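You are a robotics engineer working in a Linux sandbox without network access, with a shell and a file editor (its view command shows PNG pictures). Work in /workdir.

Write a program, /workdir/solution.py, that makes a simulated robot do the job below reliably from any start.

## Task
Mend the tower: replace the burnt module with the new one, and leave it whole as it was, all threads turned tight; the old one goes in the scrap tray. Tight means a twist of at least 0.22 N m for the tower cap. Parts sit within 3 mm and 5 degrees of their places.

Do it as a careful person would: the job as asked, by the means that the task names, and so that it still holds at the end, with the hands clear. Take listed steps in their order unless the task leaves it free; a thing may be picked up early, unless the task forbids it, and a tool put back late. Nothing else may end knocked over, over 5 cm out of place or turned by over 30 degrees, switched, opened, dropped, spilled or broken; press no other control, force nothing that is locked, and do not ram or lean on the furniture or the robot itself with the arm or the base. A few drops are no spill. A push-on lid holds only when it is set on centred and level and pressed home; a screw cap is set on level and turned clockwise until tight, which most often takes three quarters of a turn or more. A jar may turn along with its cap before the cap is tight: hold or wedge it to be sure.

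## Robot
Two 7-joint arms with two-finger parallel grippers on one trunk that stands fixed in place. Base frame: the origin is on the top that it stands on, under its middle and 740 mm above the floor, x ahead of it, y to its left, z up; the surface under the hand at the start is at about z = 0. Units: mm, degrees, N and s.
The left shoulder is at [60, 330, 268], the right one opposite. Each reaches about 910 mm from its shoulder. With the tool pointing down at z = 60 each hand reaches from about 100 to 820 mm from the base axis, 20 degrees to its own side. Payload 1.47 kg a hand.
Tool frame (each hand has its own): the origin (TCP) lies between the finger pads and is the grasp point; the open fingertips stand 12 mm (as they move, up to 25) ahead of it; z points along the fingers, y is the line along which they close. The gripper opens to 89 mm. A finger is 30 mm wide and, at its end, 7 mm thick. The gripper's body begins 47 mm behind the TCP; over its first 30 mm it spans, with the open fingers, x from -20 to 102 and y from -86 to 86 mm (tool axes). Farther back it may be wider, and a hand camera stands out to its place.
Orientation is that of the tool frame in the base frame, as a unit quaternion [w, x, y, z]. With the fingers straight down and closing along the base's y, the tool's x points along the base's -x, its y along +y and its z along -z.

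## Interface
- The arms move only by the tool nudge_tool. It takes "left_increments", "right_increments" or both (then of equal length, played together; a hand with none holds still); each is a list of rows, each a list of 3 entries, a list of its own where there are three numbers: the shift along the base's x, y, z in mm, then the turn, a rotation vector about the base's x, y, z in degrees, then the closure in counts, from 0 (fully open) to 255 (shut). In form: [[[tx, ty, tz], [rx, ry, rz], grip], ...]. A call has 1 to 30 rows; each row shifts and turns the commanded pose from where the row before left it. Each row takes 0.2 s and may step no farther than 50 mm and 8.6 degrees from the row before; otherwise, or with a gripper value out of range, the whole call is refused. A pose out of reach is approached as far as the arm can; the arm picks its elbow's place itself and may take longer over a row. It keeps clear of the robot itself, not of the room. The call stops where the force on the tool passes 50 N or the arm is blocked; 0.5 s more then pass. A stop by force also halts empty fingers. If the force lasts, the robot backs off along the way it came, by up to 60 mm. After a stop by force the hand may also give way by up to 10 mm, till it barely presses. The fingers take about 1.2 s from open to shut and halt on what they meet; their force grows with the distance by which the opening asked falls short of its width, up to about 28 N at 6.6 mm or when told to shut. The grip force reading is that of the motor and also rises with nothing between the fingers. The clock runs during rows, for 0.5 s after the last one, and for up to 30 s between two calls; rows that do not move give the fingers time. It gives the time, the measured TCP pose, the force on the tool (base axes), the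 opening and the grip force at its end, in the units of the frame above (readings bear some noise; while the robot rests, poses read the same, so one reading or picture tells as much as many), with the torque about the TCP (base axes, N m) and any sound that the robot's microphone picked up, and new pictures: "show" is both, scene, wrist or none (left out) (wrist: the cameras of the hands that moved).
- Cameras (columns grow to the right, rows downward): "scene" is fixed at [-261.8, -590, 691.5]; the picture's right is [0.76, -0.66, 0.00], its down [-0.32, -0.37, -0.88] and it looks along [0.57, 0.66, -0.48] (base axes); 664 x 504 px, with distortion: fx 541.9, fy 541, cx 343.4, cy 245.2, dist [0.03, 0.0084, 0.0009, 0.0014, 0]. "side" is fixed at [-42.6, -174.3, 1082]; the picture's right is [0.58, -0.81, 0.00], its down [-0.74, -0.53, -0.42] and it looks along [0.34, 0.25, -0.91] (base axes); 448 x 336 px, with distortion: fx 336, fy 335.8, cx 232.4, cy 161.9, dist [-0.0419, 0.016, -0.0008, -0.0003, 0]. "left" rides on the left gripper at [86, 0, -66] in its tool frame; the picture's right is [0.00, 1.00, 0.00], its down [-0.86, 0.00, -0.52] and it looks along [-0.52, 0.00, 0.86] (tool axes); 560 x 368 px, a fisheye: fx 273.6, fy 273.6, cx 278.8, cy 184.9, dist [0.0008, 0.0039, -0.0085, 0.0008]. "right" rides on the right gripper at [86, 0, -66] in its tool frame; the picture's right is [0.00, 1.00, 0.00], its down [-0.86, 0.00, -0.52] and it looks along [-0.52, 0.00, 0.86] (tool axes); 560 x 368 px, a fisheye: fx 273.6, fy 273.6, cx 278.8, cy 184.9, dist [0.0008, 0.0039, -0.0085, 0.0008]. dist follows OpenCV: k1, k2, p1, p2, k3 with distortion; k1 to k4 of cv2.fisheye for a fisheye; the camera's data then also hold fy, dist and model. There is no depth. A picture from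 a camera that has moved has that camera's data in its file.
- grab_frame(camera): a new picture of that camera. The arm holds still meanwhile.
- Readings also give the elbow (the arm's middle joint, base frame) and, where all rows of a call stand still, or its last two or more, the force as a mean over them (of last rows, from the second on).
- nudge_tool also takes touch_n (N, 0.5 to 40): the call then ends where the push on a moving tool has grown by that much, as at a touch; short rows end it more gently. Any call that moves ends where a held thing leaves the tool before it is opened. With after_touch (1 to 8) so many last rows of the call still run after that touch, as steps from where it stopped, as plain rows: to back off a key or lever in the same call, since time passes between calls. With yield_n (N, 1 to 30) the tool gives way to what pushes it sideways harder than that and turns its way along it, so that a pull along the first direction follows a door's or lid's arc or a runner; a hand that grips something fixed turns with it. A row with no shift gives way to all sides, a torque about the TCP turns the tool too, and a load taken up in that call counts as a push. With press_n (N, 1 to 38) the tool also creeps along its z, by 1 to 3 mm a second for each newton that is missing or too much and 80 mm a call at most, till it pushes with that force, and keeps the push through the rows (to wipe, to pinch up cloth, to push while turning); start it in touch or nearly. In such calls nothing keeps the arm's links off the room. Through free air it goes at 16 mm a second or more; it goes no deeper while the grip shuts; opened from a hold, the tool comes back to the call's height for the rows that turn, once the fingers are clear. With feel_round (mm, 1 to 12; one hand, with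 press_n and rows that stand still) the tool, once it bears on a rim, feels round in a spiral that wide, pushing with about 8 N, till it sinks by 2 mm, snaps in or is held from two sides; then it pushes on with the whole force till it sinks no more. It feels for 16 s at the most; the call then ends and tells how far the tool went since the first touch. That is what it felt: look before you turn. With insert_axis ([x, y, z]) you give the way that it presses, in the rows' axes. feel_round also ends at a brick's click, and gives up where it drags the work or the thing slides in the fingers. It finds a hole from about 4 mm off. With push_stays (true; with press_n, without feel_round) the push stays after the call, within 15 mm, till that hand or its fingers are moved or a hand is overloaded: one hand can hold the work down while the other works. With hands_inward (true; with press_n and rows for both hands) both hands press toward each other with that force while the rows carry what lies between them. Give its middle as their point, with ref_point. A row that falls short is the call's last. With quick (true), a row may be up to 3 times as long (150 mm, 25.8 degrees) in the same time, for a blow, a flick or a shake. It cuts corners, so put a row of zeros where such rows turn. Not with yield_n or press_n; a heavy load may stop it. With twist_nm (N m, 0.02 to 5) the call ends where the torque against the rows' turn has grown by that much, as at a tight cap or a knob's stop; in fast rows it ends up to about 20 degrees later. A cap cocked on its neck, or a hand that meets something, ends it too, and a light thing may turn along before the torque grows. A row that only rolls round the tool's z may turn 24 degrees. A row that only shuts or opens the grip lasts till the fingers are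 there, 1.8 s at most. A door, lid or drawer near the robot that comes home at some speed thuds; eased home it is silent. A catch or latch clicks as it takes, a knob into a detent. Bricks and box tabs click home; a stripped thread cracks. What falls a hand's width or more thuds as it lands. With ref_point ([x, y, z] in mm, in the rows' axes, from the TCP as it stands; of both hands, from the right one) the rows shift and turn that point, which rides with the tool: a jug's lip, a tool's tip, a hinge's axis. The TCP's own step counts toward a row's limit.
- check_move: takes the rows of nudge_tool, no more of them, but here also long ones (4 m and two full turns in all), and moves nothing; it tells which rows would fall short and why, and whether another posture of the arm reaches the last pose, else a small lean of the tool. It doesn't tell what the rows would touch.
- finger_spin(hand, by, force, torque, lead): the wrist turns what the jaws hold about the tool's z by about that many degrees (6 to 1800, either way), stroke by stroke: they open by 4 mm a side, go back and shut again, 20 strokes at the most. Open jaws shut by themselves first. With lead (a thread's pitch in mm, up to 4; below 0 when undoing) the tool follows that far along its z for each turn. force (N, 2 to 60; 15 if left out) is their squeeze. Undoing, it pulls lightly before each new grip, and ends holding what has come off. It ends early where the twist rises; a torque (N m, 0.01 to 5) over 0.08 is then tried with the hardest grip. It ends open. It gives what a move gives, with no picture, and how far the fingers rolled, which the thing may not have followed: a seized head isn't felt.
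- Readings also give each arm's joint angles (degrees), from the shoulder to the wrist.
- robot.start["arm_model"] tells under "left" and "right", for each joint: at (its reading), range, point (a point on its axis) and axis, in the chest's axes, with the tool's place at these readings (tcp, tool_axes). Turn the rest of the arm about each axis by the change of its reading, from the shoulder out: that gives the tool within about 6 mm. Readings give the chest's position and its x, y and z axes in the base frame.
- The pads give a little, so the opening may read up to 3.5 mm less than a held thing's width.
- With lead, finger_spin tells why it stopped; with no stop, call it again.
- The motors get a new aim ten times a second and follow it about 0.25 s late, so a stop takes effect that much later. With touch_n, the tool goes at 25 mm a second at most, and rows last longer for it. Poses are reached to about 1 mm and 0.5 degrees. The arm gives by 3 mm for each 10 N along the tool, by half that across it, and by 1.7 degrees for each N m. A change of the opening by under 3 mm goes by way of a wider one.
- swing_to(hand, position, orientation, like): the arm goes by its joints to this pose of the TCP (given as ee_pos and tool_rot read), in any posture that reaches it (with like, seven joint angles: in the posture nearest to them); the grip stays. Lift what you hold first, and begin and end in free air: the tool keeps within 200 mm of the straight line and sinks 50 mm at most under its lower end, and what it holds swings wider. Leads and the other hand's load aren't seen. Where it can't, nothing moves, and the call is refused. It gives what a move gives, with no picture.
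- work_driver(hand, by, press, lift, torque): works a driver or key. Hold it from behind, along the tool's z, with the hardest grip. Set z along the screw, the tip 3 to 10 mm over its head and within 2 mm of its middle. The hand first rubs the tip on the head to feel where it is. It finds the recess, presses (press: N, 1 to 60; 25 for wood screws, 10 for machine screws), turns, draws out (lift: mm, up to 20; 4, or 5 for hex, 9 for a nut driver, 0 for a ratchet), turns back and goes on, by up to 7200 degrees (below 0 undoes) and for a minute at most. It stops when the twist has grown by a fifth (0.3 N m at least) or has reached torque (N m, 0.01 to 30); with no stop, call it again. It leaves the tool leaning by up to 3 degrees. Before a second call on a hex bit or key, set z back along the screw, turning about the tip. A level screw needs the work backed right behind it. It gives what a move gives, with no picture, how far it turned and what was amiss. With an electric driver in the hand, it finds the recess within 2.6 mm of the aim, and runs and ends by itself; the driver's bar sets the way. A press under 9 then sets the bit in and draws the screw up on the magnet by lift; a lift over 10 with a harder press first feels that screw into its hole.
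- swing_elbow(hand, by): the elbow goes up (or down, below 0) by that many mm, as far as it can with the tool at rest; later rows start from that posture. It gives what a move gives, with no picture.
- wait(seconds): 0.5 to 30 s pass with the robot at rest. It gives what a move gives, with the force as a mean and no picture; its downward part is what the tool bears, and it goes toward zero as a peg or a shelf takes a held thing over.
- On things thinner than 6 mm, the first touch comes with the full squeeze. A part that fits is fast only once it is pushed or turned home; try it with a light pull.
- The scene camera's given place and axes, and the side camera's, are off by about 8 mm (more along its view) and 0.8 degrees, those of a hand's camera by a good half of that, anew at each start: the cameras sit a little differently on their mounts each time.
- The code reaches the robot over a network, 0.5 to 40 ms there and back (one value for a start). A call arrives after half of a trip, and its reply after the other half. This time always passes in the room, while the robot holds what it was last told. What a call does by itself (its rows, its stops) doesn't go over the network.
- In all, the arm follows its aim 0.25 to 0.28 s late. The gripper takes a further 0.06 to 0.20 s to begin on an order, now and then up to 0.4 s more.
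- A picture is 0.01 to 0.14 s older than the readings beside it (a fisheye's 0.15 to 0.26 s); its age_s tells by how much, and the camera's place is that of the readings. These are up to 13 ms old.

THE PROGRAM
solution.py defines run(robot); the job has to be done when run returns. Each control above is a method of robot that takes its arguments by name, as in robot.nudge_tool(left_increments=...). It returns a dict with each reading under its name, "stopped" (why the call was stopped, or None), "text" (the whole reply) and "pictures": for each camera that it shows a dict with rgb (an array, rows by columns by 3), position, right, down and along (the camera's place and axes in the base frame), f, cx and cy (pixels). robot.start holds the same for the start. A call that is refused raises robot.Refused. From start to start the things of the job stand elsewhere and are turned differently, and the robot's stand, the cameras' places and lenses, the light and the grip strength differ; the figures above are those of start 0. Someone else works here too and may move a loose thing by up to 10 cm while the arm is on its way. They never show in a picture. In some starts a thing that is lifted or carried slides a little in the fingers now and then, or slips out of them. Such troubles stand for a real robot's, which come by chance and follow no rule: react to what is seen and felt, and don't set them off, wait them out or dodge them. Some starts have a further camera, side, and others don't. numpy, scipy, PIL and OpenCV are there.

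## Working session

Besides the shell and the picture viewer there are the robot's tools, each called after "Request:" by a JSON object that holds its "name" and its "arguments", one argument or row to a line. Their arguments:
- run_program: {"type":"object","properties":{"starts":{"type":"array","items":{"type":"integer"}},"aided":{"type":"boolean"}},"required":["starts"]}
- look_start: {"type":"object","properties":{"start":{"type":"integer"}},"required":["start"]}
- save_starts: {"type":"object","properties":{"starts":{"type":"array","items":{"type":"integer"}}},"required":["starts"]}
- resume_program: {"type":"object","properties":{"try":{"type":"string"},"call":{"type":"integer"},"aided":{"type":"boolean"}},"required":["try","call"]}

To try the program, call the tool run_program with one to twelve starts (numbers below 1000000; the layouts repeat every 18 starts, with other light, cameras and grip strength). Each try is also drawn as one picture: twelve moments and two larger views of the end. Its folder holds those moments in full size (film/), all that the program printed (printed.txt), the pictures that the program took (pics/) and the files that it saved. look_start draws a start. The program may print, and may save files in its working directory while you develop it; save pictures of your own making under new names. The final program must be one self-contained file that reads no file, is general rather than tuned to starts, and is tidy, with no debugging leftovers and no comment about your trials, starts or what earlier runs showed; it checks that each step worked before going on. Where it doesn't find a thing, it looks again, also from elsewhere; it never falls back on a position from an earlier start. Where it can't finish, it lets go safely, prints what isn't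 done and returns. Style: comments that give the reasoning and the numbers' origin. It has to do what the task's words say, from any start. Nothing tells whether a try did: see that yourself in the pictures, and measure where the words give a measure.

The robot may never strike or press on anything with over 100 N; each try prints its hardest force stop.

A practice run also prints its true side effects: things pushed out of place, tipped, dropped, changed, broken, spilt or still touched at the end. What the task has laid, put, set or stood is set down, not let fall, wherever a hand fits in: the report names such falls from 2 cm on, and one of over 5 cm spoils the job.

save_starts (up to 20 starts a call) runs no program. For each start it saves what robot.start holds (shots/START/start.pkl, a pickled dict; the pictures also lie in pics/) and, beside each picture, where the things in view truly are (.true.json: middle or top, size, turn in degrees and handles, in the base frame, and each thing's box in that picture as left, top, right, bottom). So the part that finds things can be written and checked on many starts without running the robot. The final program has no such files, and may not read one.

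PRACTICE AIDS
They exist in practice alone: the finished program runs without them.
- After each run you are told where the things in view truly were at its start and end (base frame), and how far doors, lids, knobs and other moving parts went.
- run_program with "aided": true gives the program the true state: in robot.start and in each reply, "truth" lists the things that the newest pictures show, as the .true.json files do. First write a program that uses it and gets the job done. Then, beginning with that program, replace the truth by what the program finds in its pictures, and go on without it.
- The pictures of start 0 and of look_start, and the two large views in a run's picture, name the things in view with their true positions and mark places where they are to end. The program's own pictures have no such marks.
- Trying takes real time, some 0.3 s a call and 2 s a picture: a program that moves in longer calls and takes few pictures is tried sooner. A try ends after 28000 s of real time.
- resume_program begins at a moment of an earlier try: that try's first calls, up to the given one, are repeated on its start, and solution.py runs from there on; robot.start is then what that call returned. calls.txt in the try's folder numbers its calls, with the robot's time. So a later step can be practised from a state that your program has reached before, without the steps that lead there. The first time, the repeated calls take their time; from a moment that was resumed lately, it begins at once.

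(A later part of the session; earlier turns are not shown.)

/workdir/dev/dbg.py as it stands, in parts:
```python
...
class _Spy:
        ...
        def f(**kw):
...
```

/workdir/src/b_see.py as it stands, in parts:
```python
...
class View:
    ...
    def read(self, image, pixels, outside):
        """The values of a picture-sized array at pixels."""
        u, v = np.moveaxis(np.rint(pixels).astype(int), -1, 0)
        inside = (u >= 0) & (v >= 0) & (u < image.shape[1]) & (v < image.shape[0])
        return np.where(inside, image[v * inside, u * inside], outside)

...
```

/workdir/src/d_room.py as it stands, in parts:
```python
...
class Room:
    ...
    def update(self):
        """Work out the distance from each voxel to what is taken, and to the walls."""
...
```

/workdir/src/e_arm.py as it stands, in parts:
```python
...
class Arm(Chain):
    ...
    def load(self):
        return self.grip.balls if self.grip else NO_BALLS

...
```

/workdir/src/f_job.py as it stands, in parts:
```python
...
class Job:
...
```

```bash
cd /workdir; tail -n 75 runs/012_start3/log.txt | cut -c1-330; echo; cat runs/012_start8/log.txt | cut -c1-330 | head -40
```

```text
[144 234s]   swing left [260. 176. 186.] [ 44. -29.   4. 150. -12.  74. 143.] 
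[147 239s]   swing left [266. 177. 186.] [ 60. -26. -14. 147. -15.  77. -20.] 
[150 244s]   swing left [284. 200. 186.] [  70.  -33.  -43.  145.  -10.   77. -141.] 
[153 249s]   swing left [284. 200. 186.] [ 40. -24. -15. 146.   3.  76.  26.] 
[155 250s] calib left [ 2.25  0.31 -0.22 -0.39  0.21  0.27] [259.84 200.32   0.  ] 0.74
[155 250s] way burnt module left 32.0 1.76 3.28
[156 252s]   swing left [263. 198. 195.] [ 42. -14.  -6. 137.  -3.  89.  -2.] 
[164 265s] grip burnt module dfoot [-0.12  0.18  2.08] dang 0.18 shares [0.03 0.45] open 49.2
[167 270s] grip burnt module dfoot [-0.9   0.03  0.64] dang 0.73 shares [0.47 0.49] open 49.2
[168 271s]   swing left [224. 197. 245.] [ 43. -19.  -5. 134.   0. 102.  -6.] 
[169 273s]   swing left [214. 422. 273.] [ 13. -22. -22. 134. -15. 114. -31.] 
[170 275s]   swing left [259. 490. 157.] [  1. -14. -26. 142. -18.  81. -15.] 
[171 276s]   swing left [259. 490.  97.] [  0.  -5. -27. 146. -17.  69. -16.] 
[174 278s] grip burnt module dfoot [-0.75  0.02  0.74] dang 0.26 shares [0.41 0.45] open 49.2
[176 283s] set down burnt module 4.18 [-1.1 -1.   0.2]
[181 288s] refresh burnt module 0.42 [255.93 489.39   4.  ] [255.55 489.05   4.18]
[181 288s] == fit the new module
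[181 288s] way new module left 0.0 1.92 None
[181 288s] way new module left 32.0 2.44 1.94
[182 291s]   swing left [259. 490. 158.] [  0. -14. -26. 142. -18.  81. -16.] 
[183 292s]   swing left [259. 490. 318.] [  2. -22. -22. 122. -18. 109. -18.] 
[184 295s]   swing left [303.  72. 338.] [ 26.  -9.  14. 106.   9. 101.  48.] 
[185 297s]   swing left [239. -67.  93.] [ 33.  17.  21. 123.  26.  59.  47.] 
[188 298s] refresh new module 0.94 [239.61 -63.52   0.  ] [235.09 -67.25   0.  ]
[192 304s] refresh new module 0.69 [242.54 -61.66   0.  ] [239.61 -63.52   0.  ]
[199 312s] grip new module dfoot [-0.18  0.02  2.38] dang 0.38 shares [0.04 0.38] open 50.0
[202 315s] grip new module dfoot [-0.78  0.19  0.75] dang 0.29 shares [0.49 0.59] open 50.0
[203 316s]   swing left [225.  67. 213.] [ 32.  -3.  17. 123.  12.  92.  38.] off 5
[204 318s]   swing left [263. 198. 195.] [ 25. -15.  10. 137.  -1.  89.  -6.] 
[207 319s] grip new module dfoot [-0.87  0.13  0.43] dang 0.94 shares [0.53 0.62] open 50.0
[208 321s] 134.99 over rod [  0.1   -0.19 134.99]
[209 325s] 105.99 on rod [  0.2    0.21 105.99] [0.3 0.6 0.2]
[210 330s] 22.09 slide [ 0.2   0.11 22.09] [0.4 0.5 0.1] True
[214 336s] seat new module 1.19 0.78 0.9
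[214 336s] == put the orange module back
[214 336s] way orange module left 0.0 2.42 3.21
[215 338s]   swing left [299.  80. 249.] [ 43.   4.   3. 109.  -0. 101.   2.] 
[216 340s]   swing left [500. -80. 101.] [ 80.  44. -49.  91.  36.  62.   2.] 
[219 341s] refresh orange module 0.87 [500.11 -79.91   0.  ] [500.04 -80.42   0.  ]
[223 347s] refresh orange module 0.95 [500.65 -80.24   0.  ] [500.11 -79.91   0.  ]
[227 351s] grip orange module dfoot [-0.88  0.21  1.07] dang 1.34 shares [0.47 0.65] open 50.0
[230 354s] grip orange module dfoot [ 0.09  0.01 -0.07] dang 0.04 shares [0.72 0.73] open 50.0
[231 357s]   swing left [592. -60. 312.] [ 62.  23. -32.  83.  12.  57.  14.] 
[232 359s]   swing left [647. -24. 445.] [ 28.   7.  -0. 103. -56.   5.  12.] 
[233 359s] REFUSED swing_to {'hand': 'left', 'position': [342.74434836994004, -12.330953354283906, 301.1668264571791], 'like': [-7.33239872368063, -9.413152221828717, 32.35299015026989, 123.63942826820995, -124.92378845745783, -46.49744866070857, 9.88294311051296], 'orientation': [0.04050838644821021, -0.139202438886839, 0.917 i
[233 359s] PRINT Trying again: swing_to was refused: it found no way there; nothing moved.
[235 360s] grip orange module dfoot [ 0.16 -0.    0.03] dang 0.21 shares [0.72 0.74] open 50.0
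[236 366s]   swing right [ 285. -393.  589.] [ -82.  -30.   28.   71.   19.  134. -106.] off 7
[236 366s] PRINT Trying again: the left arm found no clear route.
[238 371s] grip orange module dfoot [ 0.16 -0.01  0.02] dang 0.19 shares [0.72 0.74] open 50.0
[239 374s]   swing left [578. -64. 241.] [ 14.  16.  21. 113. -72.  11.  46.] 
[240 374s] REFUSED swing_to {'hand': 'left', 'position': [455.19785049115524, -58.212340426876494, 372.09179710735543], 'like': [-4.882811779090229, -7.00513262207919, 30.462803435606528, 121.76391323865022, -97.65554031016941, -25.934014925398404, 75.77692375195389], 'orientation': [0.17711620952821236, 0.721935722610991, -0. i
[240 374s] PRINT Trying again: swing_to was refused: it found no way there; nothing moved.
[242 375s] grip orange module dfoot [ 0.09 -0.05  0.  ] dang 0.08 shares [0.64 0.65] open 50.0
[243 375s] REFUSED swing_to {'hand': 'left', 'position': [554.942934376046, -23.04596249539395, 416.78470674219795], 'like': [-11.34324718481269, -0.09944565330790667, 31.67121586038119, 115.58562633019109, -81.95791358512054, -21.39817630431786, 48.10369518995539], 'orientation': [0.08968116467113281, 0.6827889173652416, -0.4 i
[243 375s] PRINT Trying again: swing_to was refused: it found no way there; nothing moved.
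[245 377s] grip orange module dfoot [ 0.08 -0.03  0.01] dang 0.08 shares [0.65 0.65] open 50.0
[246 377s] REFUSED swing_to {'hand': 'left', 'position': [419.08149843984336, -79.91412296808983, 386.738700833205], 'like': [-28.879221006970045, -14.2825543407808, 54.69882134399906, 116.88979225729227, -105.14983287039333, -33.22830331937834, 92.57377221651986], 'orientation': [0.19074940759341988, 0.727364108611646, -0.469 i
[246 377s] PRINT Trying again: swing_to was refused: it found no way there; nothing moved.
[248 378s] grip orange module dfoot [ 0.07 -0.02  0.02] dang 0.05 shares [0.66 0.66] open 50.0
[249 378s] REFUSED swing_to {'hand': 'left', 'position': [443.82360221464234, -9.176851871650683, 322.9904087697931], 'like': [-17.98038624684036, -11.847382296098985, 38.816481641059696, 126.16634282284447, -108.51009859535837, -29.213222391697215, 35.86021313568327], 'orientation': [0.05721976685535238, -0.49385894786953183, i
[249 378s] PRINT Trying again: swing_to was refused: it found no way there; nothing moved.
[251 379s] grip orange module dfoot [ 0.08 -0.02  0.03] dang 0.09 shares [0.65 0.65] open 50.0
[252 379s] REFUSED swing_to {'hand': 'left', 'position': [429.7741281519419, -101.95996859632726, 422.44036413082955], 'like': [-13.08881440466347, -12.718879694745528, 42.610168173994396, 123.66005600115511, -78.91263750839487, -26.649434433056037, -27.68902870873452], 'orientation': [0.24704767541948922, -0.15293059663915098 i
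[252 379s] PRINT Trying again: swing_to was refused: it found no way there; nothing moved.
[254 381s] grip orange module dfoot [ 0.08 -0.02 -0.  ] dang 0.05 shares [0.65 0.65] open 50.0
[255 381s] REFUSED swing_to {'hand': 'left', 'position': [444.6566446422229, -7.634424647863966, 326.36377270477], 'like': [-18.6594024716479, -12.467728497871434, 39.02362836952577, 126.22582353862892, -108.00510918765218, -29.60777187025471, 70.13080826727372], 'orientation': [0.07721870210269365, 0.6915106678354773, -0.5599 i
[255 381s] PRINT Trying again: swing_to was refused: it found no way there; nothing moved.
[257 382s] grip orange module dfoot [ 0.1  -0.05 -0.03] dang 0.04 shares [0.65 0.67] open 50.0
[258 382s] REFUSED swing_to {'hand': 'left', 'position': [445.13746115430797, -5.711127249993979, 329.8430846018378], 'like': [-19.25227022218796, -13.231304166106995, 39.08961703230423, 126.392480760228, -107.44570219999106, -30.04770933956405, 34.306157689017226], 'orientation': [0.06666007489630423, -0.4880567282137141, 0.7 i
[258 382s] PRINT Trying again: swing_to was refused: it found no way there; nothing moved.
[260 384s] grip orange module dfoot [ 0.08 -0.03  0.01] dang 0.06 shares [0.65 0.65] open 50.0
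[261 384s] REFUSED swing_to {'hand': 'left', 'position': [444.6406564627016, -7.11748664490608, 326.92673651574256], 'like': [-18.71843173559538, -12.645151600064153, 38.973699036132345, 126.30308748589114, -107.89000185841405, -29.68701297323436, 29.952029199972344], 'orientation': [0.08238668149698791, -0.45772576866535797,  i
[261 384s] PRINT Trying again: swing_to was refused: it found no way there; nothing moved.
[261 384s] PRINT Stopped: ten attempts at one step failed. Not done: put the orange module back; put the red module back; screw the cap on tight.

[0 0s] == find the tower, the new module and the scrap tray
[3 5s]   swing right [ 411. -380.  447.] [-56.  -7.  56.  85. -15. 117. 110.] 
[4 6s]   swing right [ 458. -337.  373.] [-68.  19.  91.  89. -27. 115.  89.] 
[5 8s]   swing right [ 462. -314.  431.] [-78.  46. 124.  92. -40. 112.  69.] 
[6 9s]   swing left [  79. -111.  360.] [  68.   -7.   18.  103.    2.   84. -139.] 
[7 10s]   swing left [  79. -111.  300.] [  68.   -8.   18.  113.    3.   74. -140.] 
[10 17s]   swing left [ 258. -145.  300.] [56.  7. 12. 97. -1. 76. 98.] off 5
[13 21s]   swing right [ 289. -518.  524.] [-135.   40.  142.   85.  -28.  125.   65.] 
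[14 25s]   swing left [ 159. -206.  321.] [ 49.   2.  25. 105.  15.  60. -52.] 
[17 29s]   swing left [ 208. -115.  274.] [ 50.   6.  22. 101.  -0.  82. -36.] 
[18 30s]   swing left [207. -92. 245.] [65. 12.  8. 98. -2. 91. -2.] 
[21 35s]   swing left [  79. -138.  259.] [  85.    3.    9.  108.  -13.   75. -121.] off 8
[22 36s]   swing left [  56. -191.  245.] [  86.    0.   10.  118.  -20.   50. -118.] off 9
[24 38s] == choose an arm
[24 38s] arm left [np.float64(3.5), np.float64(2.0), np.float64(4.5), np.float64(3.1)]
[24 38s] arm right [None, np.float64(2.7), np.float64(4.4), None]
[24 38s] == unscrew the cap
[24 38s] way cap left 0.0 3.62 3.17
[25 41s]   swing right [ 204. -546.  567.] [-159.   34.  147.   76.  -24.  131.   92.] 
[26 42s]   swing left [  34. -138.  404.] [  76.  -11.   22.  103.  -11.   76. -119.] 
[27 44s]   swing left [ 163. -200.  190.] [  73.   15.    7.  104.   -2.   61. -100.] 
[30 47s]   swing left [ 189. -136.  299.] [ 70.  -1.   3. 106.   3.  73. -73.] 
[31 49s]   swing left [ 163. -200.  190.] [ 76.  15.   3. 104.  -1.  61.  20.] 
[34 54s]   swing left [ 163. -200.  190.] [ 79.  15.   0. 104.  -0.  61. 139.] 
[37 57s]   swing left [ 163. -200.  190.] [ 83.  15.  -4. 104.   1.  61.  78.] 
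[39 59s] calib left [ -2.48  -4.55 -13.21  -0.91  -0.06   0.01] [ 159.98 -200.1     0.  ] 0.68
[39 59s] way cap left 0.0 3.66 2.94
[40 64s]   swing left [ 160. -200.  323.] [ 103.   14.  -28.   86.    6.   82. -105.] off 5
[41 65s]   swing left [ 160. -200.  193.] [ 103.   16.  -26.  104.    8.   62. -106.] off 7
[42 65s] SHORT check_move ['left hand would fall short: row 7, 8, 9, 10, 11 (row 7: joint 7 at its end (1 is at the shoulder); short by 0.0 mm and 31.0 degrees; another posture of the arm reaches the last pose)']
[42 65s] PRINT Trying again: the left arm would fall short from this posture.
[42 65s] way cap left 0.0 3.43 3.07
[43 66s]   swing left [ 160. -200.  193.] [ 100.   16.  -23.  104.    7.   61. -106.] 
[44 66s] SHORT check_move ['left hand would fall short: row 7, 8, 9, 10, 11 (row 7: joint 7 at its end (1 is at the shoulder); short by 0.0 mm and 31.0 degrees; another posture of the arm reaches the last pose)']
[44 66s] PRINT Trying again: the left arm would fall short from this posture.
[44 66s] way cap left 0.0 3.37 3.07
[45 67s]   swing left [ 160. -200.  193.] [ 102.   16.  -26.  104.    8.   62. -106.] off 6
[46 67s] SHORT check_move ['left hand would fall short: row 7, 8, 9, 10, 11 (row 7: joint 7 at its end (1 is at the shoulder); short by 0.0 mm and 31.0 degrees; another posture of the arm reaches the last pose)']
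[46 67s] PRINT Trying again: the left arm would fall short from this posture.
[46 67s] way cap left 0.0 3.34 3.11
```

```bash
cd /workdir && cat runs/012_start13/log.txt | cut -c1-200 | head -40; grep -v swing runs/012_start7/log.txt | cut -c1-200 | head -50; cat >> dev/ld.py <<'E'
class Fake:
    class Refused(Exception): pass
def load_job(run,state=None,final=True):
    fs=sorted(glob.glob(f'{run}/state_*'),key=lambda f:int(f.split('_')[-2]))
    st=pickle.load(open(fs[-1 if state is None else state],'rb')); r=Fake(); r.start=st['start']; j=Job(r)
    for p, d in zip(j.parts, st['parts']): p.__dict__.update(d)
    for p, d in zip(j.arms, st['arms']): p.__dict__.update(d)
    j.room.__dict__.update(st['room'])
    if final:
        R=pickle.load(open(f'{run}/room.pkl','rb')); R['unseen']=np.unpackbits(R['unseen']).reshape(j.room.unseen.shape)>0; j.room.__dict__.update(R)
    return j
def room_image(room,k=2):
    room.update()
    h=(room.field<=0).sum(2)*8; im=cv2.cvtColor(np.uint8(np.clip(cv2.resize(h.astype(np.float32),None,fx=2,fy=2,interpolation=0),0,255)),cv2.COLOR_GRAY2BGR); im[room.bare,0]=200
    cv2.drawContours(im,cv2.findContours(np.uint8(room.explained),cv2.RETR_LIST,1)[0],-1,(0,0,255))
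    return cv2.resize(im[::-1,::-1],None,fx=k,fy=k,interpolation=0)
E
python3 - <<'E'
exec(open('/workdir/dev/ld.py').read())
cv2.imwrite('v/m.png',np.vstack([np.hstack([room_image(load_job(f'runs/012_start{s}',st,fin).room) for s in (13,7)]) for st,fin in((1,False),(None,True))]))
E
```

```text
[0 0s] == find the tower, the new module and the scrap tray
[3 8s]   swing left [328. -20. 378.] [43. -3. -1. 97. 19. 92. 72.] off 11
[6 14s]   swing right [ 249. -392.  612.] [-50. -44.  11.  88.   8. 113. 142.] 
[7 15s]   swing right [ 51. -76. 691.] [  4. -45.   9.  76.  53. 121. 128.] 
[8 17s]   swing right [-176. -146.  732.] [ 32. -45.   9.  69.  76. 125. 121.] 
[9 19s]   swing right [-284. -386.  757.] [ 59. -45.   8.  64.  98. 129. 113.] 
[10 23s]   swing right [-258. -210.  452.] [ 74. -45.  44.  98.  33. 114. -18.] 
[11 24s]   swing left [ 155. -224.  300.] [ 39.  24.  53.  83. -19.  82.  78.] 
[14 28s]   swing left [ 77. -89. 300.] [  7. -35.  63. 116.  31.  83. 136.] 
[17 31s]   swing left [ 78. -88. 360.] [  6. -33.  61. 106.  28.  92. 138.] 
[18 33s]   swing left [ 151. -196.  427.] [ 31.   3.  45.  86.  14.  79. 130.] off 4
[19 34s]   swing left [ 191. -344.  245.] [ 56.  39.  29.  67.  -1.  66. 122.] 
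[22 38s]   swing left [152. -91. 293.] [ 78.  13.   3.  89.  -5. 104.  41.] 
[23 40s]   swing left [129. -65. 245.] [ 83.   2.  -6. 110.   6.  87.  15.] off 12
[28 43s]   swing left [222.  56. 305.] [ 46. -18.   4. 121.  12.  93.  33.] 
[29 44s]   swing left [222.  56. 245.] [ 46. -17.   5. 130.  13.  84.  32.] 
[31 45s] == choose an arm
[31 45s] arm left [None, np.float64(2.3), None, None]
[31 45s] arm right [None, np.float64(4.0), None, np.float64(2.8)]
[31 45s] == unscrew the cap
[32 50s]   swing right [  42. -199.  321.] [  88.  -61.   -9.  145.    9.  107. -123.] 
[34 52s] PRINT Trying again: no hand can get at the cap.
[35 54s]   swing left [219.  38. 307.] [ 41. -13.  10. 117.  14.  96.  31.] 
[36 56s]   swing left [364. 338. 488.] [  1. -25.  -1.  97.  -1. 108. -19.] 
[37 60s]   swing right [ 127. -117.  300.] [115. -60. -25. 144. -21.  93.  56.] off 6
[39 62s] PRINT Trying again: no hand can get at the cap.
[40 65s]   swing right [  54. -201.  321.] [ 96. -56.   8. 142.  -5. 110. 143.] off 6
[42 66s] PRINT Trying again: no hand can get at the cap.
[43 69s]   swing right [ 159. -195.  300.] [ 99. -73. -21. 148. -20. 103.  88.] 
[45 70s] PRINT Trying again: no hand can get at the cap.
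[46 77s]   swing right [  44. -201.  321.] [  95.  -58.  -10.  143.    6.  109. -133.] 
[48 78s] PRINT Trying again: no hand can get at the cap.
[49 82s]   swing right [ 77. -89. 300.] [ 82. -48.   3. 144.   2.  84.   9.] 
[51 84s] PRINT Trying again: no hand can get at the cap.
[51 84s] way cap left 0.0 9.15 2.81
[52 87s]   swing right [ -25. -142.  436.] [106. -40.   2. 115.   4. 112.  20.] 
[53 89s]   swing right [-176. -443.  416.] [143. -51.  30. 117.  24. 109.   4.] 
[54 91s]   swing left [321. 305. 553.] [  3. -17.  -5.  76.  10. 129.  -6.] 
[55 94s]   swing left [292. -45. 464.] [48. -6. -0. 87. 19. 97. 42.] 
[56 95s]   swing left [  70. -183.  186.] [ 86.   6.  -3. 120.  25.  49.  97.] off 4
[0 0s] == find the tower, the new module and the scrap tray
[32 58s] == choose an arm
[32 58s] arm left [None, None, np.float64(4.9), None]
[32 58s] arm right [None, np.float64(3.8), None, None]
[32 58s] == unscrew the cap
[38 69s] PRINT Trying again: no hand can get at the cap.
[42 76s] PRINT Trying again: no hand can get at the cap.
[42 76s] way cap right 0.0 5.33 2.86
[61 106s] calib right [ 7.83 -2.57 -7.05 -0.6   0.29 -0.26] [260.12 300.08   0.  ] 0.5
[61 106s] way cap right 0.0 5.83 2.8
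[71 125s] undo 90.27 118.25 [260.2 300.2 145.2] [ 0.3 -0.5  1.7] [  45.8   51.7   46.    67.3  -35.8   74.7 -150.7]
[75 132s] undo 90.01 118.5 [260.3 300.3 145.4] [1.1 0.3 0.6] [  46.5   51.5   45.    66.9  -35.2   74.8 -150.7]
[79 138s] undo 90.28 118.75 [260.1 300.4 145.3] [ 2.   3.7 -0.3] [  46.7   51.2   44.5   67.   -34.7   74.5 -151.1]
[83 144s] undo 90.23 119.0 [259.9 300.6 145.9] [-1.4  0.4  0.5] [  47.4   51.5   43.8   65.9  -34.    75.4 -151.3]
[87 150s] undo 90.29 119.25 [260.3 300.5 146.7] [ 0.1  0.5 -0.9] [  46.7   51.5   44.9   66.5  -35.1   75.1 -150.5]
[93 158s] undo 90.53 119.5 [260.  300.2 146. ] [ 0.5 -0.2 -0.5] [  46.4   51.    44.6   67.4  -34.7   74.2 -151.4]
[97 164s] undo 90.49 119.76 [260.  300.  146.2] [-1.9 -3.1  0.1] [  46.    51.7   45.8   66.8  -35.5   75.1 -150.9]
[101 170s] undo 90.02 120.01 [260.2 300.3 146.9] [-0.7  0.8  0.9] [  46.5   51.2   44.9   66.9  -34.8   74.7 -150.2]
[105 176s] undo 90.18 120.26 [259.7 299.6 147.9] [ 0.6 -1.2  0.2] [  46.3   50.6   44.5   67.9  -34.3   73.9 -150.3]
[111 185s] undo 90.01 120.51 [260.1 300.1 147.6] [-0.3  0.   0.7] [  46.2   51.7   45.6   66.5  -35.2   75.3 -151.3]
[115 190s] undo 90.05 120.76 [260.1 300.2 148. ] [-0.1 -2.3  0. ] [  46.5   51.5   45.    66.3  -34.6   75.3 -151.8]
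[119 197s] undo 90.0 121.01 [260.2 300.1 148.5] [0.4 0.5 0.6] [  47.    51.5   44.4   65.7  -34.    75.7 -152. ]
[125 206s] undo 90.01 121.26 [260.  299.8 147.4] [-0.2  0.8 -2.7] [  46.    51.2   45.4   67.3  -35.    74.6 -150.8]
[130 214s] undo 90.54 121.51 [260.7 300.8 148. ] [ 0.9  4.6 -0.7] [  46.5   51.3   44.8   66.7  -34.6   74.8 -151.8]
[135 221s] undo 90.27 121.76 [260.  300.1 147.5] [-1.7 -2.4  0.3] [  47.3   51.5   44.    65.7  -33.9   75.7 -151.8]
[139 227s] undo 90.23 122.01 [260.2 300.1 148.6] [-0.7  1.1  0.7] [  47.    51.    43.8   66.3  -33.3   75.  -151.8]
[144 234s] undo 90.07 122.2 [260.3 299.9 148.5] [-0.8  0.   0.3] [  47.2   50.8   43.4   66.6  -33.3   74.8 -152.4]
[147 238s] grip cap dfoot [ 0.31  0.   -0.73] dang 0.16 shares [0.5  0.49] open 50.2
[150 240s] grip cap dfoot [-0.27  0.04  0.16] dang 0.53 shares [0.48 0.47] open 50.2
[155 245s] grip cap dfoot [ 0.11  0.07 -0.15] dang 1.34 shares [0.59 0.6 ] open 50.2
[157 250s] set down cap -0.4 [ 0.4 -0.7  0.9]
[161 254s] refresh cap 0.96 [140.15 159.94   0.  ] [140.1 160.4  -0.4]
[161 254s] == take off the red module
[161 254s] way red module right 0.0 3.2 2.85
[169 265s] grip red module dfoot [ 2.27  0.36 -3.46] dang 2.14 shares [0.28 0.49] open 50.3
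[172 269s] grip red module dfoot [-0.58 -0.2   1.13] dang 0.67 shares [0.52 0.63] open 50.3
[177 274s] grip red module dfoot [-0.72 -0.21  1.17] dang 0.37 shares [0.5  0.64] open 50.3
[177 274s] SLID 1.39
[178 275s]    TRUTH-model [0.44 1.3  0.65] tilt 1 0.17
[179 279s] set down red module -0.25 [ 0.4 -0.6 -0.4]
[183 283s] refresh red module 0.92 [260.59  80.9    0.  ] [259.71  79.89  -0.25]
[183 283s] == take off the orange module
[183 283s] way orange module right 0.0 3.32 3.35
[193 298s] grip orange module dfoot [ 1.41  0.2  -2.89] dang 1.43 shares [0.51 0.58] open 50.1
[196 302s] grip orange module dfoot [ 0.03  0.03 -0.06] dang 0.03 shares [0.63 0.64] open 50.1
[202 308s] grip orange module dfoot [-0.05 -0.04  0.02] dang 0.03 shares [0.7  0.69] open 50.1
[204 313s] set down orange module -0.0 [0.9 0.3 1. ]
[208 317s] refresh orange module 0.89 [419.86  39.37   0.  ] [420.72  40.44  -0.  ]
[208 317s] == put the burnt module in the scrap tray
[208 317s] way burnt module right 32.0 2.55 None
```

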